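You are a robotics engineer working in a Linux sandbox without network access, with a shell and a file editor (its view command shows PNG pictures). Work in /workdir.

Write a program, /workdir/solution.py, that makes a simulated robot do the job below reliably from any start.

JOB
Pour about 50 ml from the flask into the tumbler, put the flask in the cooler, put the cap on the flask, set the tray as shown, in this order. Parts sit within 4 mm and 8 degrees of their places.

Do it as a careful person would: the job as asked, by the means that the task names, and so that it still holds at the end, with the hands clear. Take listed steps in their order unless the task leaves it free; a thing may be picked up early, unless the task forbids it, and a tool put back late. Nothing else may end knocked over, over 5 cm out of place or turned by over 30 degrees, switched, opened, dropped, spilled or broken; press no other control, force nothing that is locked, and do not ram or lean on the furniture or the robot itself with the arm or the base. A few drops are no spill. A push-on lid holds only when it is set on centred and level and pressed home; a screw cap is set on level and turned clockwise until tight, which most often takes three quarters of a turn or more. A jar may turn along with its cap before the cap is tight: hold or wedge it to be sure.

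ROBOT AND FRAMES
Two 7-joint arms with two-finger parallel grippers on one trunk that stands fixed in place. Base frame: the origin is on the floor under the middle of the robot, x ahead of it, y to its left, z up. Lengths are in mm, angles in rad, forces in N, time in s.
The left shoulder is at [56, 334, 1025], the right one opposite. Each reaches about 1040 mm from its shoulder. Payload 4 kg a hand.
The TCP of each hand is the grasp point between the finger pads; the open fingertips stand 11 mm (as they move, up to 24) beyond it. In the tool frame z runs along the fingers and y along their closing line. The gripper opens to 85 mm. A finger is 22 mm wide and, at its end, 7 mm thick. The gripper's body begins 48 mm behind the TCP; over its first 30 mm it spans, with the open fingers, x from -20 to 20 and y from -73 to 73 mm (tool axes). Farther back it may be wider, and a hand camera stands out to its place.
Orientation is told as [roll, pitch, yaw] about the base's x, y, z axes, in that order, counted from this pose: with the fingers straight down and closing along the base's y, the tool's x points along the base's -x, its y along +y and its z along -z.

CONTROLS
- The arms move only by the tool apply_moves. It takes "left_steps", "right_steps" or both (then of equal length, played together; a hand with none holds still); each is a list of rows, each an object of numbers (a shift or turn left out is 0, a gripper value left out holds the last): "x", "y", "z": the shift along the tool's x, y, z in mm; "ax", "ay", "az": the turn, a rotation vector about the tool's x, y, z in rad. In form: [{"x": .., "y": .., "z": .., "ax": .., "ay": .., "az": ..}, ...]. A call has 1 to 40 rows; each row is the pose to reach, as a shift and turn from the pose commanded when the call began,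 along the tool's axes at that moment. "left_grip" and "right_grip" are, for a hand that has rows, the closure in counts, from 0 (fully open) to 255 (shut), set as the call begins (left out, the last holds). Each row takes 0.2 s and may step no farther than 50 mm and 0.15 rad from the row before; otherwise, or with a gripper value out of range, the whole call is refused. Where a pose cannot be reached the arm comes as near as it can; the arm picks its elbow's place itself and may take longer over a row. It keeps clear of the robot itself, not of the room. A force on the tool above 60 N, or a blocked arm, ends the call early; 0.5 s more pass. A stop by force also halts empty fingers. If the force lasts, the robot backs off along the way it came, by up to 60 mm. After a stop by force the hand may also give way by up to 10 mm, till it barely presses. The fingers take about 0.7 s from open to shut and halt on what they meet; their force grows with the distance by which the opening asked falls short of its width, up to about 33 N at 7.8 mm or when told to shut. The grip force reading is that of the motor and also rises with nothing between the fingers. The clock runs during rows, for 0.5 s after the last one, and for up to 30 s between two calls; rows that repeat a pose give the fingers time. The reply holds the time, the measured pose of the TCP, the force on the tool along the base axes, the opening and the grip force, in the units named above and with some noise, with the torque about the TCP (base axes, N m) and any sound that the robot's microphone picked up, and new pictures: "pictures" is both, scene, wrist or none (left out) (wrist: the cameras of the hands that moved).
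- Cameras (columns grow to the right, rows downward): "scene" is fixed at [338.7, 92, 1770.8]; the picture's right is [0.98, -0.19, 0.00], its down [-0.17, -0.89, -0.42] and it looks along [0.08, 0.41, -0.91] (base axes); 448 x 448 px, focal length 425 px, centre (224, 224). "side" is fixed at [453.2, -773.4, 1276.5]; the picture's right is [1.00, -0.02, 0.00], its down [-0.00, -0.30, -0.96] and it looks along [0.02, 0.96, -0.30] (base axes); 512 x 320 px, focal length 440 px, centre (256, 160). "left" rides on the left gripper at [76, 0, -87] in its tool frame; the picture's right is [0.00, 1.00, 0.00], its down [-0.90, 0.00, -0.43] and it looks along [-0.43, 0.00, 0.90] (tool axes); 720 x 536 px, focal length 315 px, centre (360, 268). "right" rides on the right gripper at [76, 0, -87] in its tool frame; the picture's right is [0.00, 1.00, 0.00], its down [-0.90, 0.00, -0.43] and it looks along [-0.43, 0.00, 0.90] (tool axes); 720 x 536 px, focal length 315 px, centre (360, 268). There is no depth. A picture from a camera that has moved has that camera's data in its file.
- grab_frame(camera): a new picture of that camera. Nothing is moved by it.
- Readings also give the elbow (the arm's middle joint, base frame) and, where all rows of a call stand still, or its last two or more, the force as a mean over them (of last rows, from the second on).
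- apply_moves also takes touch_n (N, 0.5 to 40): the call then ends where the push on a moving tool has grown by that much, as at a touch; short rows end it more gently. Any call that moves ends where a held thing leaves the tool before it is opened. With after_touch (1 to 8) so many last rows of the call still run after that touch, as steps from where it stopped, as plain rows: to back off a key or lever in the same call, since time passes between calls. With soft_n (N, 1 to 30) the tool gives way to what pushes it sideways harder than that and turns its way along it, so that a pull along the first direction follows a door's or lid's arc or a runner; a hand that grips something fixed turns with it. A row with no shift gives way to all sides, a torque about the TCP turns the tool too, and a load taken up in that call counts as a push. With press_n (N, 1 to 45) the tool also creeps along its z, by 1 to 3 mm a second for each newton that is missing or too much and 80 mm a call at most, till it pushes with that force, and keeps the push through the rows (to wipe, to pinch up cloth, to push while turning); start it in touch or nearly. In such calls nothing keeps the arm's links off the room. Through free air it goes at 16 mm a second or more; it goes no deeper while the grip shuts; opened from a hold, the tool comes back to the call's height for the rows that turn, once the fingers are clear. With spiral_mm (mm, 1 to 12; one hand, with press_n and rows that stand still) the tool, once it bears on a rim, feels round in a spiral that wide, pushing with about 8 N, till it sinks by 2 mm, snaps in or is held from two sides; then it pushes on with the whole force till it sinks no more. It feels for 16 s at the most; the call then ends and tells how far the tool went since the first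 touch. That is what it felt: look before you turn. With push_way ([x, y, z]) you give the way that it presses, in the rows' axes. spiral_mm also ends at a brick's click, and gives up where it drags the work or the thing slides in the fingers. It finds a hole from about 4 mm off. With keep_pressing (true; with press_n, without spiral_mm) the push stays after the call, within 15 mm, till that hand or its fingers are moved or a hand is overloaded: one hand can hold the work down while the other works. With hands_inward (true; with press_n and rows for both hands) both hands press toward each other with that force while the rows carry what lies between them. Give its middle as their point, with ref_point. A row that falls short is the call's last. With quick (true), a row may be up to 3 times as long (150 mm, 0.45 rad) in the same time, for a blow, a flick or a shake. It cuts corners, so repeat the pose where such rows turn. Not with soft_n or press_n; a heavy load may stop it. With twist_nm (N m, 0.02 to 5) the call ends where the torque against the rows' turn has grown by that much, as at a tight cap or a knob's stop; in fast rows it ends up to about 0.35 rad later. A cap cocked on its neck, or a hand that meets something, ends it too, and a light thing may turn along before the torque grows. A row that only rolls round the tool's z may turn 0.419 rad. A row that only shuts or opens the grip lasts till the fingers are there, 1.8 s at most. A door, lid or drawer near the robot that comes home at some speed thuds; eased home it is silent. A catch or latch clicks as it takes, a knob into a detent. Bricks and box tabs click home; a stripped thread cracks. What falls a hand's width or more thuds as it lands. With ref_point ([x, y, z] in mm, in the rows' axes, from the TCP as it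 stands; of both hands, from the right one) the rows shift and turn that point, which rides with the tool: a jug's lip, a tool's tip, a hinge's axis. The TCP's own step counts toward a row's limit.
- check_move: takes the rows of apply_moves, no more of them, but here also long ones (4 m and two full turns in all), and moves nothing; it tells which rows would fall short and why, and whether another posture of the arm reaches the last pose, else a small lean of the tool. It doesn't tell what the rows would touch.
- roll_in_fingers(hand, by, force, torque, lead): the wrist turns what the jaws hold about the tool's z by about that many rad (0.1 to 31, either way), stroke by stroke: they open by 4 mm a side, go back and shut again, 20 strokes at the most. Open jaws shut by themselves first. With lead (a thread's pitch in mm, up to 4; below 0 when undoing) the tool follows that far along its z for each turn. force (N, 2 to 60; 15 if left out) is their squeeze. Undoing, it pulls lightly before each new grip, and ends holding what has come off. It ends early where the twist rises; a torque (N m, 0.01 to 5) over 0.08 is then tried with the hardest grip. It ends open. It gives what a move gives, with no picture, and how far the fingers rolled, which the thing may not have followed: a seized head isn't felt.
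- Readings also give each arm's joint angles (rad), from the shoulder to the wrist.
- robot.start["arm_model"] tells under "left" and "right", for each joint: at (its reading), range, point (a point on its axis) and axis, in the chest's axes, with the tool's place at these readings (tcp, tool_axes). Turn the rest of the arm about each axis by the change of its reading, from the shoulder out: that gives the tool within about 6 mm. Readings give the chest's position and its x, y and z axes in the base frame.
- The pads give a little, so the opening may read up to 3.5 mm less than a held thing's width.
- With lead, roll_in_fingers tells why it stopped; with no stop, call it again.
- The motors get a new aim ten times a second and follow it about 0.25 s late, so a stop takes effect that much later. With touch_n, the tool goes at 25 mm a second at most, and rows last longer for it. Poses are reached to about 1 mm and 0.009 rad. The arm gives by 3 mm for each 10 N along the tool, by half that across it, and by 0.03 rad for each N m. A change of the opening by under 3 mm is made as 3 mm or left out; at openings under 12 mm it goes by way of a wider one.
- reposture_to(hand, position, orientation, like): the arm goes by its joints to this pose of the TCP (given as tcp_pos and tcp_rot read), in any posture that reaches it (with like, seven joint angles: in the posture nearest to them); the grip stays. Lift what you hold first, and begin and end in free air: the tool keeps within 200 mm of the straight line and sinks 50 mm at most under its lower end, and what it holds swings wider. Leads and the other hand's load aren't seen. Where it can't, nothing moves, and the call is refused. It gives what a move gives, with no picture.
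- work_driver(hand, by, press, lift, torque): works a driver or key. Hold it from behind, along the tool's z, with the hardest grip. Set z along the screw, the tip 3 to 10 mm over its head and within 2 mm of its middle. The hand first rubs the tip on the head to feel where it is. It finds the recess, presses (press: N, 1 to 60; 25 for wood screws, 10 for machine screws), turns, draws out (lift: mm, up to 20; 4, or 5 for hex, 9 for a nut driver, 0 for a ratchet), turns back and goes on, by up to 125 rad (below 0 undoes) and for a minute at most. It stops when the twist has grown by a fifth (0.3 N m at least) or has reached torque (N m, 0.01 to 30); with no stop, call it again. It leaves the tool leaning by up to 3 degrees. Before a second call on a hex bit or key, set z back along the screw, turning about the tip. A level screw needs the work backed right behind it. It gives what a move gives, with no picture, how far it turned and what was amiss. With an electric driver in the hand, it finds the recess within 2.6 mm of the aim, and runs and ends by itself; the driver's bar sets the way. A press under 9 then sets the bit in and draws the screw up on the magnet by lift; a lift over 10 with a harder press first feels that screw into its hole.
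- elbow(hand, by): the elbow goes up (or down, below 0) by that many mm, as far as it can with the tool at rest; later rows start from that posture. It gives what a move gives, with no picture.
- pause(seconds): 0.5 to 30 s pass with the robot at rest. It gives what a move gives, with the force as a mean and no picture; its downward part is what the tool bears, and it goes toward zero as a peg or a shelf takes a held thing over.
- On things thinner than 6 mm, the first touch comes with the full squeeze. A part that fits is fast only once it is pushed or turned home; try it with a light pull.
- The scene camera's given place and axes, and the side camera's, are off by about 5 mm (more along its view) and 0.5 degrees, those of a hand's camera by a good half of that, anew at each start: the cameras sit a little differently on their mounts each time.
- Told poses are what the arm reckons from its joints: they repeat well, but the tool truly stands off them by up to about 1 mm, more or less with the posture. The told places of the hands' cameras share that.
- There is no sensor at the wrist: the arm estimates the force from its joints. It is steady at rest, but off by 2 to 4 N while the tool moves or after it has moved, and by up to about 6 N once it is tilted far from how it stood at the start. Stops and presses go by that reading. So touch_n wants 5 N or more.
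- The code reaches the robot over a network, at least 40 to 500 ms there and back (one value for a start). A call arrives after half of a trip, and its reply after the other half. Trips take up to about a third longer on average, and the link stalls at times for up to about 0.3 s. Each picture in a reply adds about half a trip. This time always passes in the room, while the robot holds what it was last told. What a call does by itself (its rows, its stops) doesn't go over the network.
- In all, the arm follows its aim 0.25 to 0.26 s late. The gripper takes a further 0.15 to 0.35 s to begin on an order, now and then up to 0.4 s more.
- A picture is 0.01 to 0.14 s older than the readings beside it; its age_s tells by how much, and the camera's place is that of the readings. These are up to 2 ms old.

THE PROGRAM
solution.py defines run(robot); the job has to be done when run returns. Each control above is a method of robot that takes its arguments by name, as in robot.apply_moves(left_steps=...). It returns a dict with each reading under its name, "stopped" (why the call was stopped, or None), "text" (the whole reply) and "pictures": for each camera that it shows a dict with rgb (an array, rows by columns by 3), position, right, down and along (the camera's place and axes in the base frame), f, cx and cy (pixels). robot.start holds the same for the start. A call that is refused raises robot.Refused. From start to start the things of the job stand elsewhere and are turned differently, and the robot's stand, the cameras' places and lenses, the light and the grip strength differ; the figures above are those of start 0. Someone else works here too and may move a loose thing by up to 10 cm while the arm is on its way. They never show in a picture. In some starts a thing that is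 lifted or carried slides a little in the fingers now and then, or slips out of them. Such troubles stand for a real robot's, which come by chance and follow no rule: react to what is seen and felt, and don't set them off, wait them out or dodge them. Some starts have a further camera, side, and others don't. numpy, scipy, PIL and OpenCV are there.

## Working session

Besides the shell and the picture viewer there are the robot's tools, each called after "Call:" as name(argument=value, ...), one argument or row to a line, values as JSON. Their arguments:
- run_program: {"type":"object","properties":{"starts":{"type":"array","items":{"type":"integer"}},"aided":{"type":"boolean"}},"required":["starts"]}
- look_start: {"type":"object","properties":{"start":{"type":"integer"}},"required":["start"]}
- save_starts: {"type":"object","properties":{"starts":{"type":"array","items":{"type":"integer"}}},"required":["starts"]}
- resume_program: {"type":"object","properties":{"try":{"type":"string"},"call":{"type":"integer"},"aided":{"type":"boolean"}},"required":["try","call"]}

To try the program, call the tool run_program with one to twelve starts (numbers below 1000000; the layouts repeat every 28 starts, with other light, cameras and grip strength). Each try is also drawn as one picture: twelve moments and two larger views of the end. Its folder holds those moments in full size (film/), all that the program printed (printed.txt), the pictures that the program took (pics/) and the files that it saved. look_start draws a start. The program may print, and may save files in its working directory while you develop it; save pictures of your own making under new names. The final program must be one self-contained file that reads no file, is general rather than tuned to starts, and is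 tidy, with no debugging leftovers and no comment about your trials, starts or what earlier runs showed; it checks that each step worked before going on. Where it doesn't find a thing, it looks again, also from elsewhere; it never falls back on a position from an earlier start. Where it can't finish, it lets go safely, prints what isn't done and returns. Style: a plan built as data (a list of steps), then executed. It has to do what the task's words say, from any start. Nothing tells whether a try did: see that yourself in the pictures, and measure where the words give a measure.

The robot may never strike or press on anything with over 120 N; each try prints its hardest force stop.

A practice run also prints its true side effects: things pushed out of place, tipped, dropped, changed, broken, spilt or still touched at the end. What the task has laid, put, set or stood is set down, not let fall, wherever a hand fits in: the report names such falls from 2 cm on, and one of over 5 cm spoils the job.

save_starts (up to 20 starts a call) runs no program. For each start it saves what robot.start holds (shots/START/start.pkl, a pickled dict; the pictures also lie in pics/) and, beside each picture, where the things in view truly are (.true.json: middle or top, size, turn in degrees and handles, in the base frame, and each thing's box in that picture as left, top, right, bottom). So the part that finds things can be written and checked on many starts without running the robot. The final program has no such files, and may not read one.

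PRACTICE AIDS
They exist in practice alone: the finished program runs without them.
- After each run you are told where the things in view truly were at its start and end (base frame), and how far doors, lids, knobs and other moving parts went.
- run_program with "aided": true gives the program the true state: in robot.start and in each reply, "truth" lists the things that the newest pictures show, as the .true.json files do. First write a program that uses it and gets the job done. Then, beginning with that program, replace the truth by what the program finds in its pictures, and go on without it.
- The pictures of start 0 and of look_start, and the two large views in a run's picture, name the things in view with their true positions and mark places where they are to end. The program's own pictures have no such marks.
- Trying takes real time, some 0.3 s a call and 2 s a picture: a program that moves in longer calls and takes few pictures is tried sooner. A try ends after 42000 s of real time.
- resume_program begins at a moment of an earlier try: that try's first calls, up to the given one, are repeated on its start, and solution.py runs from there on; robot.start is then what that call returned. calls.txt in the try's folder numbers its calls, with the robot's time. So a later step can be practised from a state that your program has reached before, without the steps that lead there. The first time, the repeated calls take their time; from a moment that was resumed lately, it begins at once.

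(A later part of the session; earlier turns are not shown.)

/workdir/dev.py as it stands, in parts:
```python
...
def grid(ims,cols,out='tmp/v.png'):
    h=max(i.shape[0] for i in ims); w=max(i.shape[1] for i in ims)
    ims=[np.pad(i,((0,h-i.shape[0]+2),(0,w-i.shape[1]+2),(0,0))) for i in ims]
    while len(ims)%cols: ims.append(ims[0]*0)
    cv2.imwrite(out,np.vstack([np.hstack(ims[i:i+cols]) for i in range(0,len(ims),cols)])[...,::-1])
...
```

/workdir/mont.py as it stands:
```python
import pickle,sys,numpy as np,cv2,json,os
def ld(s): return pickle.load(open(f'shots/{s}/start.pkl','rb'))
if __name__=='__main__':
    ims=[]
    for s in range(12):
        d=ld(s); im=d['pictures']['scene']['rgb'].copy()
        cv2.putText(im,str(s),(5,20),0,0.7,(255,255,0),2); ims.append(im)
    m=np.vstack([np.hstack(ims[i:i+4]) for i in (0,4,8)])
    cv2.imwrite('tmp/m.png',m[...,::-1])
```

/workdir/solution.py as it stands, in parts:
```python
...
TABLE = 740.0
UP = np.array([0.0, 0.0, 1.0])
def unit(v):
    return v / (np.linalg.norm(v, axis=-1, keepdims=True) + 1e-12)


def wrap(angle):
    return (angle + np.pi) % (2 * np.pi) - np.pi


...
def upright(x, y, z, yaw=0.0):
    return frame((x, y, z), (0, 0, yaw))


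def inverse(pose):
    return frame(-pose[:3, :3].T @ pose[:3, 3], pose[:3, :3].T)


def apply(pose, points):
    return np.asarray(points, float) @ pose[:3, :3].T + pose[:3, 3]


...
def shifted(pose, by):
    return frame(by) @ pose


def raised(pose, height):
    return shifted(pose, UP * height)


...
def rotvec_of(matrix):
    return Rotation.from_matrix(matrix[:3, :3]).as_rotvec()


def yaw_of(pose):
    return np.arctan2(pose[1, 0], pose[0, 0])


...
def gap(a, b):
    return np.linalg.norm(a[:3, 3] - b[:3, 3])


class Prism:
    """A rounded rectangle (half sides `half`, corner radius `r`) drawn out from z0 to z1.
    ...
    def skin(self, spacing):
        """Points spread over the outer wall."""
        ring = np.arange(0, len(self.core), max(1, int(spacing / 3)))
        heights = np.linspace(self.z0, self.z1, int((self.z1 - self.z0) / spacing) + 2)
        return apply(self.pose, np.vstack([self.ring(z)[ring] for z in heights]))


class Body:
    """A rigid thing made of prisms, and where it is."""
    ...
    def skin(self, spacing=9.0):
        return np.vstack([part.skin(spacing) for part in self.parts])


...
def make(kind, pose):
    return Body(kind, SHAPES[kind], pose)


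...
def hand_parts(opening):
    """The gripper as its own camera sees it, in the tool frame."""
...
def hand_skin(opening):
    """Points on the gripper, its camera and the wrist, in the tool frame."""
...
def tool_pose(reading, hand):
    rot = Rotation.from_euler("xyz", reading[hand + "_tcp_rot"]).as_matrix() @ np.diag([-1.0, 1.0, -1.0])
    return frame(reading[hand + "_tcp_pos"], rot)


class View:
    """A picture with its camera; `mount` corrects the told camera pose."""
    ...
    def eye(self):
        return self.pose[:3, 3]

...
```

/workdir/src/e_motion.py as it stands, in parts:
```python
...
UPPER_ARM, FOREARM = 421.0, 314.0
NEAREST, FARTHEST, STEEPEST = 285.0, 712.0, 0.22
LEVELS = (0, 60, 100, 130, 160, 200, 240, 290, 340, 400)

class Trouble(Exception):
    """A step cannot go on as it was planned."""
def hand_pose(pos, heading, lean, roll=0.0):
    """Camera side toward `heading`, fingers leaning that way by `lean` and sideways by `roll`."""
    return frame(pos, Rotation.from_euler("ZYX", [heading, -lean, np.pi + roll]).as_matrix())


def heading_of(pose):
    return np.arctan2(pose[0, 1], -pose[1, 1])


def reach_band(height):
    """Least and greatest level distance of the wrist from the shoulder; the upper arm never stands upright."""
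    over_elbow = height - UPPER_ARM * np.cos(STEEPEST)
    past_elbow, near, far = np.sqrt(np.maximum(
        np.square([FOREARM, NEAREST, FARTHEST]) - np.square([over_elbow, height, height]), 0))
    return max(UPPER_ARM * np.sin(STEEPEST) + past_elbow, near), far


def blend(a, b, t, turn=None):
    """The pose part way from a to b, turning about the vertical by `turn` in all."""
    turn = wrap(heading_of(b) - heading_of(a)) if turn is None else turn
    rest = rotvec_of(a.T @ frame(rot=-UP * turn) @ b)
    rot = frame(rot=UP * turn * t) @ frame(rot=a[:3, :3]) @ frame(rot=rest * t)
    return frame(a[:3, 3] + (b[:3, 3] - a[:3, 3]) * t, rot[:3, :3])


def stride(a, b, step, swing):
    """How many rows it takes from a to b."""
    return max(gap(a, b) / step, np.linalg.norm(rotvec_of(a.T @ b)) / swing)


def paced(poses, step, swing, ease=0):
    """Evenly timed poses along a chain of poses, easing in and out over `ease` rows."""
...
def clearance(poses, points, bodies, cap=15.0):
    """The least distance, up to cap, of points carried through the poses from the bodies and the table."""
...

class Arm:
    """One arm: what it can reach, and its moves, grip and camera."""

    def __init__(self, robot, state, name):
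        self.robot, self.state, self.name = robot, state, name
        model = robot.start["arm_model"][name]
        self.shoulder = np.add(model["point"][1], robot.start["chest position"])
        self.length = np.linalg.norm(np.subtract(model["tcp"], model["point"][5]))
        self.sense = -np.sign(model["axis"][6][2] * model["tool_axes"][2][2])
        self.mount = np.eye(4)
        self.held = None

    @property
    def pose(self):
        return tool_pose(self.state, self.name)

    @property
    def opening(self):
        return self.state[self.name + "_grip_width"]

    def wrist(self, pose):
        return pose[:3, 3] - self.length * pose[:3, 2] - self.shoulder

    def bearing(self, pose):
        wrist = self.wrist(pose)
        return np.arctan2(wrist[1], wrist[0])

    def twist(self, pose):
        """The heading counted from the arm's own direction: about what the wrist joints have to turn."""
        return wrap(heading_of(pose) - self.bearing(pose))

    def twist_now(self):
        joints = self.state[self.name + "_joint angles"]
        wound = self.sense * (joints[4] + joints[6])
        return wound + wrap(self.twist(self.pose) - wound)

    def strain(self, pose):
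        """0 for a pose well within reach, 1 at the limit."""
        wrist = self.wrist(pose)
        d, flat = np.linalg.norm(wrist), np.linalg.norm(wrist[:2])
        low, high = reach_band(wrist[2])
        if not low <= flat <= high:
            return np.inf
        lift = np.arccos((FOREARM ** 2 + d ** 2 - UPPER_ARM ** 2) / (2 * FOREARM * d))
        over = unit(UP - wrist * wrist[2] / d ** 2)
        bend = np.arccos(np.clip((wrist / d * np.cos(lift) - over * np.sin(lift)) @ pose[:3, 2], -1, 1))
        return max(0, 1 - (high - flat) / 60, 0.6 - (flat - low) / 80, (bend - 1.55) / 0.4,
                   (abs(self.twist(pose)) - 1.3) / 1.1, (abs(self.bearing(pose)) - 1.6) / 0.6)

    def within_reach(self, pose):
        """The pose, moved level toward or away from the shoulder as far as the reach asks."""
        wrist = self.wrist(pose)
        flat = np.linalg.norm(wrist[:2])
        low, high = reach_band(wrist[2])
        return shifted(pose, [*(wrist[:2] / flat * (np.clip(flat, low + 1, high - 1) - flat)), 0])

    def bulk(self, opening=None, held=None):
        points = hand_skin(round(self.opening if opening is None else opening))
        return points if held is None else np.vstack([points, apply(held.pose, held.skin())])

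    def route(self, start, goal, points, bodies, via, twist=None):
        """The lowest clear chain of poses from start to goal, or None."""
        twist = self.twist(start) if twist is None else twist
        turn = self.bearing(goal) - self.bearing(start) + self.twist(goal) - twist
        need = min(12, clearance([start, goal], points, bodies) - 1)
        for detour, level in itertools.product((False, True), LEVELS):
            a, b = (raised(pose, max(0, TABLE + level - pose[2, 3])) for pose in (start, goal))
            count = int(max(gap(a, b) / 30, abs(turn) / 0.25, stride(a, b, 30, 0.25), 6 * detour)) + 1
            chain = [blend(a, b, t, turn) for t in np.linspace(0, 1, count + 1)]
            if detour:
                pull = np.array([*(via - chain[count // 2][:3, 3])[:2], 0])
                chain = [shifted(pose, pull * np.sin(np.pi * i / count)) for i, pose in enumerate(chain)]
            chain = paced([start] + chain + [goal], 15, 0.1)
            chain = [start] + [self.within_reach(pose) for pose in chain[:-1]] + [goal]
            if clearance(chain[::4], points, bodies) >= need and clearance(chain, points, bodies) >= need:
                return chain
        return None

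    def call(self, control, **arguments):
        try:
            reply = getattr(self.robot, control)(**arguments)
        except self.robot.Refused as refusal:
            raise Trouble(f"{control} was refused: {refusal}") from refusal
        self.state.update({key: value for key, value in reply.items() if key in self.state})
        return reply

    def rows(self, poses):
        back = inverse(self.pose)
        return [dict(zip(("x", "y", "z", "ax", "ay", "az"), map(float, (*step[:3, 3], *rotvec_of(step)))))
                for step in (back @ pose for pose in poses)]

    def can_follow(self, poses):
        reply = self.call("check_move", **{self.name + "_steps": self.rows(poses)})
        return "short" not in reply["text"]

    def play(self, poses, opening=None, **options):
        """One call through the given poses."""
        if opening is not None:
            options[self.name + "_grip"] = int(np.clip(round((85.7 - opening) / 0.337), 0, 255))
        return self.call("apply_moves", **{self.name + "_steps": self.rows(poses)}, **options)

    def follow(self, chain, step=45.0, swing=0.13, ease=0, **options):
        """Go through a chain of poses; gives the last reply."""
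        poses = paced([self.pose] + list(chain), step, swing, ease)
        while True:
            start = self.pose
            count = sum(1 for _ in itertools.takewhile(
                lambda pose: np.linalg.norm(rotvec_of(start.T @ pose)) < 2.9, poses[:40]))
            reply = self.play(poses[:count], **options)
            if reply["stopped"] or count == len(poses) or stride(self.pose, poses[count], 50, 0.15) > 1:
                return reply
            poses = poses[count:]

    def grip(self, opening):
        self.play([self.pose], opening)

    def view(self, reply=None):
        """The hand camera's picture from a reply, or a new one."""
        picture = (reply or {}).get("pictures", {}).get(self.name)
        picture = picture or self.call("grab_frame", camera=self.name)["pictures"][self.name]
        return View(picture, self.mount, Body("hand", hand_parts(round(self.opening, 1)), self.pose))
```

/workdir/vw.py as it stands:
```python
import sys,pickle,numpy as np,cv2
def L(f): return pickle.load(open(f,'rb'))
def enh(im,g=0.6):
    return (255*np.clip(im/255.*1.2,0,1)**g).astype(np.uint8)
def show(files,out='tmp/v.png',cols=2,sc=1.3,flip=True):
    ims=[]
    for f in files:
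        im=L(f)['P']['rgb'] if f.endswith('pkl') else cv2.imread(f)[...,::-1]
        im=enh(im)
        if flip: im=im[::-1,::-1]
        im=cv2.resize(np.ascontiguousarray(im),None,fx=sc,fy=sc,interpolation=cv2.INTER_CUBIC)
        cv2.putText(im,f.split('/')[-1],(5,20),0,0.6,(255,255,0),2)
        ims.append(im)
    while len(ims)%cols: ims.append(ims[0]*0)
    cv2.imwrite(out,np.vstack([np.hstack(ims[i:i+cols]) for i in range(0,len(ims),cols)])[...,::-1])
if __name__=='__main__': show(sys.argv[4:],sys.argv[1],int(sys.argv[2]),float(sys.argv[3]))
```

```bash
cd /workdir && head -c 2200 runs/008_start3/printed.txt; cat ex3.py | head -80; ls runs/006_start6 runs/004_start6 runs/003_start6
```

```text
park 0.9 7.5 [ 2.15 -0.26  2.51  1.39  0.15  1.54 -0.11] [131.1, -406.9, 1433.1]
tray 0.8 12.0 [ 2.9  -0.83  2.11  1.26  0.5   1.18  0.72] [363.1, -388.3, 1312.1]
tray 1.2 15.3 [ 3.06 -0.66  2.3   1.44  0.67  1.   -0.57] [316.1, -335.0, 1359.1]
tray 1.6 17.7 [ 3.06 -1.08  1.59  1.31  1.39  1.69 -1.63] [428.0, -348.8, 1228.0]
tray 0.7 20.1 [ 2.88 -1.17  1.4   1.44  1.39  1.56 -0.74] [434.0, -419.9, 1194.8]
elbow 21.9 [ 2.87 -0.9   1.8   1.44  1.04  1.23 -0.6 ] [377.1, -403.9, 1292.1]
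time_s: 21.9
left_tcp_pos: [454.8, 71.2, 1109.3]
left_tcp_rot: [0.0, 0.0, 0.002]
left_wrist_force: [-0.2, 0.8, 1.4]
left_wrist_torque: [-0.04, -0.02, -0.02]
left_grip_width: 85.2
left_grip_force: 0.0
left_joint angles: [0.403, 0.401, -0.29, 1.168, 0.112, 1.587, 2.471]
left_elbow: [211.9, 271.0, 1412
{'stopped': None, 'time_s': 21.9, 'chest position': [0.1, -0.1, 1024.7], 'chest axes': [[1.0, 0.0, 0.0], [0.0, 1.0, 0.0], [0.0, 0.0, 1.0]], 'pictures': {}}
0 0 1 cum [-0.1  0.1  0.2] [0. 0. 0.] step err [-0.1  0.1  0.2]
1 0.3 1 cum [-0.2  0.3  0. ] [0. 0. 0.] step err [-0.   0.2 -0.2]
2 0.6 1 cum [-0.5  0.1  0.2] [0. 0. 0.] step err [-0.3 -0.3  0.2]
3 1 1 cum [0.3 0.5 0.2] [0. 0. 0.] step err [0.8 0.4 0. ]
4 2 1 cum [-0.4  0.7  0.7] [0. 0. 0.] step err [-0.7  0.3  0.4]
5 5 1 cum [-0.   0.2 -0.1] [0. 0. 0.] step err [ 0.4 -0.5 -0.8]
6 10 1 cum [-1.   0.3  0.4] [ 1. -1. -0.] step err [-1.   0.   0.5]
7 20 1 cum [-0.5  0.5  0.4] [-1. -3. -1.] step err [ 0.5  0.2 -0. ]
  pause [-0.1 -0.1 -0.4]
8 0 1 cum [-0.5  0.4 -0.1] [0. 1. 0.] step err [0. 0. 0.]
9 0.3 1 cum [-0.3  0.5 -0.1] [0. 1. 0.] step err [ 0.3  0.1 -0.1]
10 0.6 1 cum [ 0.3  0.6 -0. ] [0. 1. 0.] step err [0.6 0.1 0.1]
11 1 1 cum [-0.5  0.6 -0. ] [0. 1. 0.] step err [-0.8 -0.   0. ]
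12 2 1 cum [-0.3 -0.1  0.3] [0. 1. 0.] step err [ 0.2 -0.7  0.3]
13 5 1 cum [-0.7 -0.2  0.3] [0. 1. 0.] step err [-0.4 -0.1 -0.1]
14 10 1 cum [-0.  -0.1  0. ] [0. 1. 0.] step err [ 0.6  0.2 -0.2]
15 20 1 cum [ 0.2 -0.6  0.1] [1. 1. 0.] step err [ 0.2 -0.5  0. ]
  pause [-0.   0.4  0.1]
16 0 3 cum [ 0.1 -0.   0.1] [0. 1. 0.] step err [-0.   0.1 -0. ]
17 0.3 3 cum [-0.1 -0.1  0.3] [0. 1. 0.] step err [-0.2 -0.1  0.2]
18 0.6 3 cum [ 0.4 -0.7 -0.2] [0. 1. 0.]def run(robot):
    b=B(robot); h='right'
    path(b,h,[(np.array([435+i*3,-325,1100.]),HR(180-i*209/32,0)) for i in range(1,33)]); info(b,h)
    R=HR(-29,45); g=np.array([556,-337.5,820.])
    b.go(h,g-R[:,2]*70+[0,0,110],R); info(b,h); b.snap(h,'f0')
    b.go(h,g-R[:,2]*70,R,grip=30); info(b,h); b.snap(h,'f1')
    b.go(h,g,R,step=20); b.snap(h,'f2')
    b.grip(h,255); info(b,h,'closed')
    b.go(h,g+[0,0,100],R,step=25); info(b,h); b.snap(h,'f3')
    b.look('left',[628,-246,790],260,-1.45,1.15); b.snap('left','fl')
    lipl=np.array([12.5,0,58.]); tb=np.array([628,-246,808.]); hd=60
    def P(th,hd,up):
        Rf=Rz(np.radians(hd))@Ry(np.radians(th)); lip=tb+[0,0,up]-Rz(np.radians(hd))@[8,0,0]
        return lip-Rf@lipl,HR(hd,45-th)
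    b.go(h,*P(45,hd,75),step=20,astep=.07); info(b,h); b.snap(h,'f4')
    path(b,h,[P(t,hd,75-(t-45)*4) for t in range(46,61)]); info(b,h)
    for th in range(62,86,2):
        path(b,h,[P(th-1,hd,15),P(th,hd,15)])
        r=b.call('pause',seconds=3)
        info(b,h,th); b.snap('left',f'p{th}'); print(tru(robot.grab_frame(camera='scene'),'flask'),[k for k in r if 'sound' in k or 'hear' in k])
        if th in(70,78): b.snap(h,f'ph{th}')
        if th==82: break
    print(r['text'])
    path(b,h,[P(t,hd,15+max(0,66-t)*3) for t in range(80,44,-3)]); b.snap(h,'f5'); b.snap('left','fl2')
    print(tru(robot.grab_frame(camera='left'),'tumbler'))
runs/003_start6:
a0.pkl
a1_-150.pkl
a1_-45.pkl
a1_60.pkl
a2_-150.pkl
a2_-45.pkl
a2_60.pkl
calls.txt
film
film.png
l0.pkl
l1.pkl
pics
printed.txt
r0.pkl
r1.pkl
solution.py
t0.pkl
t1.pkl

runs/004_start6:
calls.txt
film
film.png
g0.pkl
g1.pkl
g2.pkl
g2r.pkl
g3.pkl
g3r.pkl
ob0.pkl
ob1.pkl
ob2.pkl
ob3.pkl
ob4.pkl
ob5.pkl
ob6.pkl
ob7.pkl
ob8.pkl
ol0.pkl
ol1.pkl
ol2.pkl
ol3.pkl
ol4.pkl
pics
printed.txt
solution.py
tl0.pkl
tl1.pkl
tl2.pkl
tl3.pkl
tr0.pkl
tr1.pkl
tr2.pkl
tr3.pkl
tr4.pkl
tr5.pkl

runs/006_start6:
calls.txt
f0.pkl
f1.pkl
f2.pkl
f3.pkl
f4.pkl
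f5.pkl
film
film.png
fl.pkl
fl2.pkl
p62.pkl
p64.pkl
p66.pkl
p68.pkl
p70.pkl
p72.pkl
p74.pkl
p76.pkl
p78.pkl
p80.pkl
p82.pkl
ph70.pkl
ph78.pkl
pics
printed.txt
solution.py
```

```bash
cd /workdir && python3 - <<'E'
from mont import ld
import numpy as np
np.set_printoptions(precision=2,suppress=True,linewidth=200)
for s in range(28):
    d=ld(s); print(s,*[ (str(np.array(d[h+'_tcp_pos']).round().astype(int))+str(np.array(d[h+'_joint angles']))) for h in('left','right')])
E
```

```text
0 [ 171  662 1116][-0.72  0.08  0.59  1.56 -0.05  1.51 -1.83] [ 373   52 1088][ 0.89  0.44  0.01  1.16 -0.01  1.55  2.26]
1 [ 374  -40 1133][ 0.92  0.42  0.1   1.04 -0.04  1.68  2.31] [ 383 -542 1150][ 0.01  0.19  0.76  1.35 -0.13  1.64 -2.41]
2 [ 396  486 1123][ 0.01  0.13  0.53  1.48 -0.07  1.54 -2.62] [ 370   64 1121][ 0.88  0.46 -0.04  1.01  0.02  1.67  2.23]
3 [ 455   71 1109][ 0.4   0.4  -0.29  1.17  0.11  1.59  2.47] [ 365 -280 1150][ 1.94 -0.42  1.23  1.57  0.39  1.71  2.46]
4 [ 459   32 1187][ 0.63  0.5  -0.02  0.74  0.01  1.9   2.5 ] [ 453 -300 1103][-0.79  0.54 -1.46  1.43  0.53  1.63  2.52]
5 [ 455   66 1095][ 0.42  0.41 -0.27  1.2   0.11  1.55  2.47] [ 373 -268 1170][ 2.05 -0.43  1.26  1.47  0.41  1.78  2.42]
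6 [ 464  579 1058][-0.15  0.44  0.64  1.33 -0.26  1.46 -2.36] [ 435 -325 1107][-0.92  0.53 -1.55  1.48  0.54  1.64  2.56]
7 [ 369   72 1134][ 0.64  0.21 -0.07  1.33  0.02  1.59  2.44] [ 394 -238 1143][-0.78  0.36 -1.49  1.44  0.36  1.66  2.47]
8 [ 456  -58 1155][ 0.81  0.66  0.12  0.56 -0.08  1.93  2.4 ] [ 375 -503 1140][ 0.02  0.1   0.6   1.46 -0.06  1.59 -2.56]
9 [ 541  -57 1080][ 0.68  0.84  0.03  0.46 -0.02  1.84  2.47] [ 423 -462 1084][ 0.49  0.27  1.11  1.56 -0.24  1.46 -2.51]
10 [ 442  125 1105][ 0.07  0.35 -0.64  1.31  0.21  1.54  2.46] [ 417 -348 1106][ 2.   -0.59  1.36  1.58  0.58  1.68  2.52]
11 [ 453  -78 1087][ 0.79  0.65 -0.02  0.81  0.02  1.69  2.33] [ 349 -416 1171][-0.28 -0.03  0.02  1.49  0.    1.68 -2.85]
12 [ 470  570 1059][-0.11  0.44  0.69  1.33 -0.28  1.47 -2.37] [ 435 -326 1105][ 2.12 -0.58  1.44  1.54  0.58  1.67  2.5 ]
13 [ 440  136 1138][ 0.15  0.31 -0.48  1.23  0.14  1.63  2.54] [ 451 -362 1110][ 0.87  0.4   1.44  1.47 -0.4   1.61 -2.6 ]
14 [ 375  -33 1109][ 0.93  0.41  0.12  1.14 -0.05  1.59  2.33] [ 331 -431 1188][-1.97 -0.2  -1.25  1.43 -0.2   1.77 -2.46]
15 [ 451   90 1084][ 0.28  0.39 -0.42  1.29  0.16  1.5   2.46] [ 362 -283 1170][ 1.9  -0.39  1.21  1.51  0.37  1.76  2.5 ]
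16 [ 302  452 1181][-0.85 -0.09 -0.33  1.51 -0.03  1.72 -2.62] [ 375   36 1109][0.86 0.41 0.   1.13 0.   1.59 2.29]
17 [ 456   60 1174][ 0.5   0.43 -0.19  0.9   0.08  1.81  2.49] [ 426 -338 1120][ 2.08 -0.6   1.36  1.52  0.6   1.73  2.49]
18 [ 455   66 1092][ 0.41  0.41 -0.28  1.21  0.11  1.53  2.46] [ 396 -371 1159][ 1.91 -0.58  1.24  1.46  0.56  1.84  2.58]
19 [ 544  -13 1060][ 0.43  0.78 -0.55  0.73  0.38  1.7   2.35] [ 394 -488 1117][ 0.09  0.14  0.64  1.51 -0.08  1.52 -2.6 ]
20 [ 542   34 1060][ 0.3   0.7  -0.6   0.89  0.38  1.63  2.38] [ 444 -314 1091][-0.86  0.49 -1.42  1.5   0.48  1.57  2.6 ]
21 [ 448  102 1127][ 0.29  0.36 -0.37  1.19  0.12  1.62  2.51] [ 360 -286 1184][ 1.88 -0.37  1.21  1.46  0.35  1.8   2.53]
22 [ 459   17 1169][ 0.65  0.51 -0.02  0.78  0.01  1.85  2.47] [ 345 -304 1189][ 1.86 -0.46  1.07  1.48  0.42  1.87  2.44]
23 [ 459   25 1184][ 0.64  0.51 -0.02  0.74  0.01  1.89  2.49] [ 428 -427 1168][ 0.64  0.27  1.24  1.32 -0.26  1.73 -2.59]
24 [ 459  -37 1174][ 0.73  0.64 -0.04  0.53  0.02  1.97  2.39] [ 413 -471 1080][ 0.46  0.25  1.09  1.59 -0.22  1.44 -2.5 ]
25 [ 543   22 1083][ 0.48  0.68 -0.21  0.78  0.13  1.69  2.51] [ 404 -364 1152][ 1.95 -0.58  1.26  1.47  0.57  1.82  2.56]
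26 [ 444  122 1114][ 0.12  0.35 -0.58  1.27  0.19  1.57  2.48] [ 404 -220 1162][ 2.35 -0.35  1.62  1.4   0.35  1.72  2.47]
27 [ 543   26 1084][ 0.47  0.68 -0.24  0.79  0.15  1.69  2.5 ] [ 376 -264 1128][ 2.11 -0.53  1.24  1.6   0.5   1.71  2.29]
```

```bash
cd /workdir && python3 - <<'E'
s=open('src/e_motion.py').read()
a=s.index("class Arm:")
s=s[:a]+'''class Arm:
    """One arm: what it can reach, and its moves, grip and camera."""

    def __init__(self, robot, state, name):
        self.robot, self.state, self.name = robot, state, name
        model = robot.start["arm_model"][name]
        self.shoulder = np.add(model["point"][1], robot.start["chest position"])
        self.length = np.linalg.norm(np.subtract(model["tcp"], model["point"][5]))
        self.sense = np.sign(model["axis"][0][2])
        self.aim = self.pose
        self.mount = np.eye(4)
        self.held = None
        self.heard = []

    @property
    def pose(self):
        return tool_pose(self.state, self.name)

    @property
    def opening(self):
        return self.state[self.name + "_grip_width"]

    @property
    def joints(self):
        return self.state[self.name + "_joint angles"]

    @property
    def home(self):
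        bearing = 0.5 * np.sign(self.shoulder[1])
        return hand_pose(self.shoulder + (450 * np.cos(bearing), 450 * np.sin(bearing), 110), bearing, 0.0)

    def wrist(self, pose):
        return pose[:3, 3] - self.length * pose[:3, 2] - self.shoulder

    def bearing(self, pose):
        wrist = self.wrist(pose)
        return np.arctan2(wrist[1], wrist[0])

    def elbow(self, pose):
        """The elbow's highest place for a pose, from the shoulder."""
        wrist = self.wrist(pose)
        d = np.linalg.norm(wrist)
        cosine = np.clip((UPPER_ARM ** 2 + d ** 2 - FOREARM ** 2) / (2 * UPPER_ARM * d), -1, 1)
        return UPPER_ARM * (wrist / d * cosine + unit(UP - wrist * wrist[2] / d ** 2) * np.sqrt(1 - cosine ** 2))

    def twist(self, pose):
        """The heading counted from the arm's own direction: about what the wrist joints have to turn."""
        return wrap(heading_of(pose) - self.bearing(pose))

    def strain(self, pose):
        """0 for a pose well within reach, 1 at the limit."""
        wrist = self.wrist(pose)
        flat = np.linalg.norm(wrist[:2])
        low, high = reach_band(wrist[2])
        if not low <= flat <= high:
            return np.inf
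        bend = np.arccos(np.clip(unit(wrist - self.elbow(pose)) @ pose[:3, 2], -1, 1))
        return max(0, 1 - (high - flat) / 60, 0.6 - (flat - low) / 80, (bend - 1.55) / 0.4, 0.7 - 1.5 * bend,
                   (abs(self.twist(pose)) - 1.3) / 1.1, (abs(self.bearing(pose)) - 1.6) / 0.6)

    def within_reach(self, pose):
        """The pose, moved level toward or away from the shoulder as far as the reach asks."""
        wrist = self.wrist(pose)
        flat = np.linalg.norm(wrist[:2])
        low, high = reach_band(wrist[2])
        return shifted(pose, [*(wrist[:2] / flat * (np.clip(flat, low + 1, high - 1) - flat)), 0])

    def bulk(self, opening=None, held=None):
        points = hand_skin(round(self.opening if opening is None else opening))
        return points if held is None else np.vstack([points, apply(held.pose, held.skin())])

    def route(self, start, goal, points, bodies, via):
        """The lowest clear chain of poses from start to goal, or None."""
        turn = self.bearing(goal) - self.bearing(start) + self.twist(goal) - self.twist(start)
        need = min(12, clearance([start, goal], points, bodies) - 1)
        for detour, level in itertools.product((False, True), LEVELS):
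            a, b = (raised(pose, max(0, TABLE + level - pose[2, 3])) for pose in (start, goal))
            count = int(max(abs(turn) / 0.25, stride(a, b, 30, 0.25), 6 * detour)) + 1
            chain = [blend(a, b, t, turn) for t in np.linspace(0, 1, count + 1)]
            if detour:
                pull = np.array([*(via - chain[count // 2][:3, 3])[:2], 0])
                chain = [shifted(pose, pull * np.sin(np.pi * i / count)) for i, pose in enumerate(chain)]
            chain = paced([start] + chain + [goal], 15, 0.1)
            chain = [start] + [self.within_reach(pose) for pose in chain[:-1]] + [goal]
            if clearance(chain[::4], points, bodies) >= need and clearance(chain, points, bodies) >= need:
                return chain
        return None

    def call(self, control, **arguments):
        try:
            reply = getattr(self.robot, control)(**arguments)
        except self.robot.Refused as refusal:
            raise Trouble(f"{control} was refused: {refusal}") from refusal
        self.state.update({key: value for key, value in reply.items() if key in self.state})
        return reply

    def rows(self, poses):
        back = inverse(self.aim)
        return [dict(zip(("x", "y", "z", "ax", "ay", "az"), map(float, (*step[:3, 3], *rotvec_of(step)))))
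                for step in (back @ pose for pose in poses)]

    def can_follow(self, poses):
        reply = self.call("check_move", **{self.name + "_steps": self.rows(poses)})
        return "short" not in reply["text"]

    def play(self, poses, opening=None, **options):
        """One call through the given poses. Rows count from the commanded pose, so that is kept track of."""
        if opening is not None:
            options[self.name + "_grip"] = int(np.clip(round((85.7 - opening) / 0.337), 0, 255))
        reply = self.call("apply_moves", **{self.name + "_steps": self.rows(poses)}, **options)
        plain = not reply["stopped"] and "press_n" not in options and stride(poses[-1], self.pose, 4, 0.02) < 1
        self.aim = blend(poses[-1], self.pose, 0.25 if plain else 1.0)
        return reply

    def follow(self, chain, step=45.0, swing=0.13, ease=1, **options):
        """Go through a chain of poses; gives the last reply."""
        poses = paced([self.aim] + list(chain), step, swing, ease)
        poses.append(poses[-1])
        while True:
            count = sum(1 for _ in itertools.takewhile(
                lambda pose: np.linalg.norm(rotvec_of(self.aim.T @ pose)) < 2.9, poses[:40]))
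            reply = self.play(poses[:count], **options)
            if reply["stopped"] or count == len(poses) or stride(self.aim, poses[count], 50, 0.15) > 1:
                return reply
            poses = poses[count:]

    def grip(self, opening):
        self.play([self.aim], opening)

    def unwind(self):
        """Go home by the joints, into the posture with the elbow up and the wrist in mid-range."""
        home = self.home
        if self.pose[2, 3] < home[2, 3] - 30:
            self.follow([self.within_reach(raised(self.aim, home[2, 3] - 20 - self.aim[2, 3]))])
        rot = Rotation.from_matrix(home[:3, :3] @ np.diag([-1.0, 1.0, -1.0])).as_euler("xyz")
        self.call("reposture_to", hand=self.name, position=home[:3, 3].tolist(), orientation=rot.tolist(),
                  like=[float(self.sense * self.bearing(home)), 0.3, 0.0, 1.3, 0.0, 1.55, 0.0])
        self.aim = self.pose

    def lift_elbow(self):
        sunk = self.shoulder[2] + self.elbow(self.pose)[2] - self.state[self.name + "_elbow"][2]
        if sunk > 30:
            self.call("elbow", hand=self.name, by=float(sunk))
            self.aim = blend(self.aim, self.pose, 0.5)

    def view(self, reply=None):
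        """The hand camera's picture from a reply, or a new one."""
        picture = (reply or {}).get("pictures", {}).get(self.name)
        picture = picture or self.call("grab_frame", camera=self.name)["pictures"][self.name]
        return View(picture, self.mount, Body("hand", hand_parts(round(self.opening, 1)), self.pose))

    def vantages(self, spot, distance, heading=None):
        """(cost, pose) for pictures of a spot from about that far, with the camera about that way round."""
        own = np.arctan2(*(spot - self.shoulder)[1::-1])
        out = []
        for turn, lean in itertools.product(np.arange(-6, 7) * 0.3, (0.0, 0.25, 0.5, 0.75)):
            pose = hand_pose((0, 0, 0), own + turn, lean)
            pose = shifted(pose, spot - apply(pose, CAMERA + GAZE * distance))
            near = self.within_reach(pose)
            off = 0.1 * abs(turn) if heading is None else abs(wrap(own + turn - heading))
            out.append((gap(pose, near) / distance * 5 + self.strain(near) + 0.7 * off + 0.6 * abs(lean - 0.2), near))
        return sorted(out, key=lambda choice: choice[0])
'''
s=s.replace("LEVELS = (","CAMERA, GAZE = np.array([76.0, 0.0, -87.0]), np.array([-0.24, 0.0, 0.97])\nLEVELS = (")
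open('src/e_motion.py','w').write(s)
E
cat > t_survey.py <<'E'

import pickle
def run(robot):
    state=dict(robot.start); arms=[Arm(robot,state,h) for h in('left','right')]
    data=[]
    for arm in sorted(arms,key=lambda a:gap(a.pose,a.home)):
        try: arm.unwind()
        except Trouble as e: print(e)
        if abs(arm.joints[2])>.2 or gap(arm.pose,arm.home)>3: print('home',arm.name,np.round(arm.joints,1))
    r=robot.grab_frame(camera='scene'); data.append(dict(name='scene',P=r['pictures']['scene'],truth=r['truth']))
    tr=[t for t in r['truth'] if t['name']=='bamboo drinks tray'][0]
    tray=make('tray',upright(*tr['centre'][:2],740,np.radians(tr['yaw'])))
    bodies=[make('leaflet',tray.pose@upright(0,110,0)),Body('stuff',[Prism(0,185,half=(700,400)),Prism(0,275,half=(200,400),at=(670,100))],tray.pose)]
    via=apply(tray.pose,(0,-150,0))
    def go(arm,goal,name):
        arm.lift_elbow()
        chain=arm.route(arm.aim,goal,arm.bulk(),bodies,via)
        if chain is None: print('no route',name); return
        r=arm.follow(chain,pictures='wrist' if name!='park' else 'none')
        q=arm.joints
        if gap(arm.pose,goal)>2 or r['stopped'] or abs(q[6])>2.7 or abs(q[4])>2. or abs(q[2])>1.1: print(arm.name,name,round(gap(arm.pose,goal),1),r['stopped'],np.round(q,1))
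        if name!='park': data.append(dict(name=name,side=arm.name,P=r['pictures'][arm.name],truth=r.get('truth'),st={k:v for k,v in state.items() if k.startswith(('left','right'))}))
    def look(arm,spot,dist,heading,name):
        for c,p in arm.vantages(spot,dist,heading):
            if clearance([p],arm.bulk(),bodies)>=14: return go(arm,p,name)
    work=[a for a in arms if np.linalg.norm((a.shoulder-tray.pos)[:2])<800]
    ahead=yaw_of(tray.pose)+np.pi/2
    for arm in work:
        d=tray.pos-arm.shoulder; b=np.arctan2(d[1],d[0])
        for k,turn in enumerate((1.3,0,-1.3)): look(arm,tray.pos,320,b+turn,f'tray{k}')
        for side in (1,-1):
            spot=apply(tray.pose,(side*300,0,0))
            if arm is min(work,key=lambda a:np.linalg.norm(a.shoulder-spot)):
                for k,(x,y,turn) in enumerate(((300,-50,.6),(320,130,-.6))):
                    look(arm,apply(tray.pose,(side*x,y,0)),360,ahead+side*turn,f'side{side}_{k}')
        go(arm,arm.home,'park')
    pickle.dump(data,open('data.pkl','wb'))
E
cat src/*.py t_survey.py > solution.py
```

```text
(no output)
```

Call:
run_program(
  starts=[0,1,3,14],
  aided=true,
)

```text
start 0: the program ran to its end; ended at 40 s after 12 calls; force stops 0; side effects: none; picture: runs/009_start0/film.png
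truly, at the start (base frame, mm): flask middle [547.0, 230.0, 809.0], turned 73.0 degrees; tumbler middle [662.0, 232.0, 774.0], turned -140.0 degrees; cooler top [548.0, 475.0, 748.0], turned 133.0 degrees; bamboo drinks tray middle [483.0, 486.0, 760.0], turned -47.0 degrees; wooden saucer middle [249.0, 579.0, 748.0], turned 128.0 degrees; wooden saucer middle [309.0, 650.0, 748.0], turned 89.0 degrees; blue tea cup middle [444.0, 840.0, 774.0], turned 106.0 degrees; drink stirrer middle [214.0, 678.0, 799.0], turned -45.0 degrees; drink stirrer middle [248.0, 711.0, 799.0], turned -45.0 degrees; smoked plum pot middle [615.0, 304.0, 758.0], turned 141.0 degrees; toothpick pot middle [739.0, 219.0, 769.0], turned 117.0 degrees; wooden pot lid middle [814.0, 419.0, 755.0], turned -99.0 degrees; carrying handle middle [203.0, 723.0, 833.0], turned -45.0 degrees; drilled block middle [216.0, 710.0, 756.0], turned 45.0 degrees; cap middle [477.0, 299.0, 748.0], turned -175.0 degrees; folded blue t-shirt middle [-71.0, 757.0, 770.0], turned -44.0 degrees
truly, at the end (base frame, mm): flask middle [547.0, 230.0, 809.0], turned 73.0 degrees; tumbler middle [662.0, 232.0, 774.0], turned -140.0 degrees; cooler top [548.0, 475.0, 748.0], turned 133.0 degrees; bamboo drinks tray middle [483.0, 486.0, 760.0], turned -47.0 degrees; wooden saucer middle [249.0, 579.0, 748.0], turned 128.0 degrees; wooden saucer middle [309.0, 650.0, 748.0], turned 89.0 degrees; blue tea cup middle [444.0, 840.0, 774.0], turned 106.0 degrees; drink stirrer middle [214.0, 678.0, 799.0], turned -45.0 degrees; drink stirrer middle [248.0, 711.0, 799.0], turned -45.0 degrees; smoked plum pot middle [615.0, 304.0, 758.0], turned 141.0 degrees; toothpick pot middle [739.0, 219.0, 769.0], turned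 117.0 degrees; wooden pot lid middle [814.0, 419.0, 755.0], turned -99.0 degrees; carrying handle middle [203.0, 723.0, 833.0], turned -45.0 degrees; leaflet middle [628.0, 635.0, 873.0], turned -45.0 degrees

start 1: the program ran to its end; ended at 43 s after 11 calls; force stops 0; side effects: none; picture: runs/009_start1/film.png
truly, at the start (base frame, mm): flask middle [387.0, -817.0, 809.0], turned 178.0 degrees; tumbler middle [247.0, -573.0, 774.0], turned -6.0 degrees; cooler top [447.0, -539.0, 748.0], turned 43.0 degrees; bamboo drinks tray middle [458.0, -474.0, 760.0], turned -137.0 degrees; wooden saucer middle [731.0, -149.0, 748.0], turned 45.0 degrees; wooden saucer middle [649.0, -374.0, 748.0], turned 130.0 degrees; blue tea cup middle [827.0, -399.0, 774.0], turned -101.0 degrees; drink stirrer middle [640.0, -223.0, 799.0], turned -133.0 degrees; drink stirrer middle [675.0, -255.0, 799.0], turned -133.0 degrees; smoked plum pot middle [346.0, -649.0, 758.0], turned -71.0 degrees; toothpick pot middle [237.0, -737.0, 769.0], turned 54.0 degrees; wooden pot lid middle [293.0, -841.0, 755.0], turned 55.0 degrees; carrying handle middle [684.0, -210.0, 833.0], turned -133.0 degrees; leaflet middle [629.0, -624.0, 873.0], turned -137.0 degrees
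truly, at the end (base frame, mm): flask middle [387.0, -817.0, 809.0], turned 178.0 degrees; tumbler middle [247.0, -573.0, 774.0], turned -6.0 degrees; cooler top [447.0, -539.0, 748.0], turned 43.0 degrees; bamboo drinks tray middle [458.0, -474.0, 760.0], turned -137.0 degrees; wooden saucer middle [731.0, -149.0, 748.0], turned 45.0 degrees; wooden saucer middle [649.0, -374.0, 748.0], turned 130.0 degrees; blue tea cup middle [827.0, -399.0, 774.0], turned -101.0 degrees; drink stirrer middle [640.0, -223.0, 799.0], turned -133.0 degrees; drink stirrer middle [675.0, -255.0, 799.0], turned -133.0 degrees; smoked plum pot middle [346.0, -649.0, 758.0], turned -71.0 degrees; toothpick pot middle [237.0, -737.0, 769.0], turned 54.0 degrees; wooden pot lid middle [293.0, -841.0, 755.0], turned 55.0 degrees; carrying handle middle [684.0, -210.0, 833.0], turned -133.0 degrees; leaflet middle [629.0, -624.0, 873.0], turned -137.0 degrees

start 3: the program ran to its end; ended at 56 s after 15 calls; force stops 0; side effects: none; picture: runs/009_start3/film.png
truly, at the start (base frame, mm): flask middle [617.0, -476.0, 809.0], turned -7.0 degrees; tumbler middle [582.0, -298.0, 774.0], turned -170.0 degrees; cooler top [694.0, -131.0, 748.0], turned 99.0 degrees; bamboo drinks tray middle [647.0, -86.0, 760.0], turned -81.0 degrees; wooden saucer middle [588.0, 129.0, 748.0], turned -98.0 degrees; wooden saucer middle [674.0, 129.0, 748.0], turned 91.0 degrees; blue tea cup middle [876.0, 193.0, 774.0], turned 66.0 degrees; drink stirrer middle [642.0, 208.0, 799.0], turned -88.0 degrees; drink stirrer middle [690.0, 210.0, 799.0], turned -88.0 degrees; smoked plum pot middle [642.0, -385.0, 758.0], turned 129.0 degrees; toothpick pot middle [699.0, -286.0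, 769.0], turned 66.0 degrees; wooden pot lid middle [821.0, -423.0, 755.0], turned 101.0 degrees; carrying handle middle [665.0, 249.0, 833.0], turned -88.0 degrees; drilled block middle [665.0, 231.0, 756.0], turned 2.0 degrees
truly, at the end (base frame, mm): flask middle [617.0, -476.0, 809.0], turned -7.0 degrees; tumbler middle [582.0, -298.0, 774.0], turned -170.0 degrees; cooler top [694.0, -131.0, 748.0], turned 99.0 degrees; bamboo drinks tray middle [647.0, -86.0, 760.0], turned -81.0 degrees; wooden saucer middle [588.0, 129.0, 748.0], turned -98.0 degrees; wooden saucer middle [674.0, 129.0, 748.0], turned 91.0 degrees; blue tea cup middle [876.0, 193.0, 774.0], turned 66.0 degrees; drink stirrer middle [642.0, 208.0, 799.0], turned -88.0 degrees; drink stirrer middle [690.0, 210.0, 799.0], turned -88.0 degrees; smoked plum pot middle [642.0, -385.0, 758.0], turned 129.0 degrees; toothpick pot middle [699.0, -286.0, 769.0], turned 66.0 degrees; wooden pot lid middle [821.0, -423.0, 755.0], turned 101.0 degrees; carrying handle middle [665.0, 249.0, 833.0], turned -88.0 degrees; scrubbing brush middle [465.0, -620.0, 779.0], turned -90.0 degrees; handle divider middle [610.0, -595.0, 809.0], turned -90.0 degrees; folded blue t-shirt middle [485.0, 486.0, 770.0], turned -89.0 degrees
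left tray0 3.9 None [ 0.7  0.8 -0.1  0.9  0.3  1.2 -0.8]
left tray1 2.2 None [ 0.5  0.8 -0.3  1.1  0.3  1.1 -0.2]
left tray2 2.2 None [ 0.3  0.9 -0.5  0.9  0.3  1.2  0.5]

start 14: the program ran to its end; ended at 52 s after 15 calls; force stops 0; side effects: none; picture: runs/009_start14/film.png
truly, at the start (base frame, mm): flask middle [485.0, -458.0, 809.0], turned -57.0 degrees; tumbler middle [500.0, -348.0, 774.0], turned 91.0 degrees; cooler top [616.0, -209.0, 748.0], turned 91.0 degrees; bamboo drinks tray middle [575.0, -158.0, 760.0], turned -89.0 degrees; wooden saucer middle [473.0, 45.0, 748.0], turned -39.0 degrees; wooden saucer middle [531.0, 273.0, 748.0], turned 69.0 degrees; blue tea cup middle [567.0, 39.0, 774.0], turned 5.0 degrees; drink stirrer middle [542.0, 145.0, 799.0], turned -87.0 degrees; drink stirrer middle [590.0, 147.0, 799.0], turned -87.0 degrees; smoked plum pot middle [751.0, -538.0, 758.0], turned 22.0 degrees; toothpick pot middle [718.0, -459.0, 769.0], turned 15.0 degrees; wooden pot lid middle [691.0, -359.0, 755.0], turned 106.0 degrees; carrying handle middle [564.0, 186.0, 833.0], turned -87.0 degrees; drilled block middle [565.0, 168.0, 756.0], turned 3.0 degrees
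truly, at the end (base frame, mm): flask middle [485.0, -458.0, 809.0], turned -57.0 degrees; tumbler middle [500.0, -348.0, 774.0], turned 91.0 degrees; cooler top [616.0, -209.0, 748.0], turned 91.0 degrees; bamboo drinks tray middle [575.0, -158.0, 760.0], turned -89.0 degrees; wooden saucer middle [473.0, 45.0, 748.0], turned -39.0 degrees; wooden saucer middle [531.0, 273.0, 748.0], turned 69.0 degrees; blue tea cup middle [567.0, 39.0, 774.0], turned 5.0 degrees; drink stirrer middle [542.0, 145.0, 799.0], turned -87.0 degrees; drink stirrer middle [590.0, 147.0, 799.0], turned -87.0 degrees; smoked plum pot middle [751.0, -538.0, 758.0], turned 22.0 degrees; toothpick pot middle [718.0, -459.0, 769.0], turned 15.0 degrees; wooden pot lid middle [691.0, -359.0, 755.0], turned 106.0 degrees; carrying handle middle [564.0, 186.0, 833.0], turned -87.0 degrees; handle divider middle [510.0, -645.0, 809.0], turned -90.0 degrees; folded blue t-shirt middle [385.0, 436.0, 770.0], turned -89.0 degrees; scrubbing brush middle [365.0, -670.0, 779.0], turned -90.0 degrees
left tray0 3.4 None [ 0.8  0.8 -0.2  1.   0.3  1.2 -0.9]
left tray1 2.4 None [ 0.6  0.8 -0.4  1.1  0.3  1.1 -0.2]
left tray2 2.2 None [ 0.4  0.9 -0.6  1.   0.3  1.2  0.5]
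```

```bash
cd /workdir && cat >> dev.py <<'E'
def survey(run):
    d=L(f'runs/{run}/data.pkl'); mounts={h:np.eye(4) for h in('left','right')}; V=[]; T={}
    for e in d:
        for t in e.get('truth') or []:
            p=t.get('centre',t.get('top'))
            if p is not None and not any(k[0]==t['name'] and np.linalg.norm(np.subtract(k[1],p))<5 for k in T): T[(t['name'],tuple(p))]=t
        if e['name']=='scene': S=View(e['P'],np.eye(4)); continue
        h=e['side']; v=View(e['P'],mounts[h],Body('hand',hand_parts(e['st'][h+'_grip_width']),tool_pose(e['st'],h))); v.name=e['name']; v.side=h; V.append(v)
    return S,V,list(T.values()),mounts
NAMES={'bamboo drinks tray':'tray','flask':'flask','tumbler':'tumbler','cap':'cap','smoked plum pot':'pot','wooden pot lid':'lid','toothpick pot':'picks','blue tea cup':'cup','wooden saucer':'saucer','drink stirrer':'stirrer','carrying handle':'handle','drilled block':'block'}
def truebodies(T):
    out=[]
    for t in T:
        k=NAMES.get(t['name'])
        if k: out.append(make(k,upright(*t['centre'][:2],745 if k in('stirrer','handle') else 740,np.radians(t['yaw']+(90 if k=='block' else 0)))))
    return out
E
python3 - <<'E'
from dev import *
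ims=[]
for r in ('009_start14','009_start1'):
  S,V,T,m=survey(r)
  for v in V:
    if r=='009_start14' and v.name.startswith('tray'): continue
    im=cv2.resize(enh(v.rgb)[::-1,::-1].copy(),None,fx=.7,fy=.7,interpolation=cv2.INTER_AREA)
    cv2.putText(im,v.name+v.side,(5,20),0,.6,(255,255,0),2); ims.append(im)
grid(ims,4)
E
```

```text
(no output)
```

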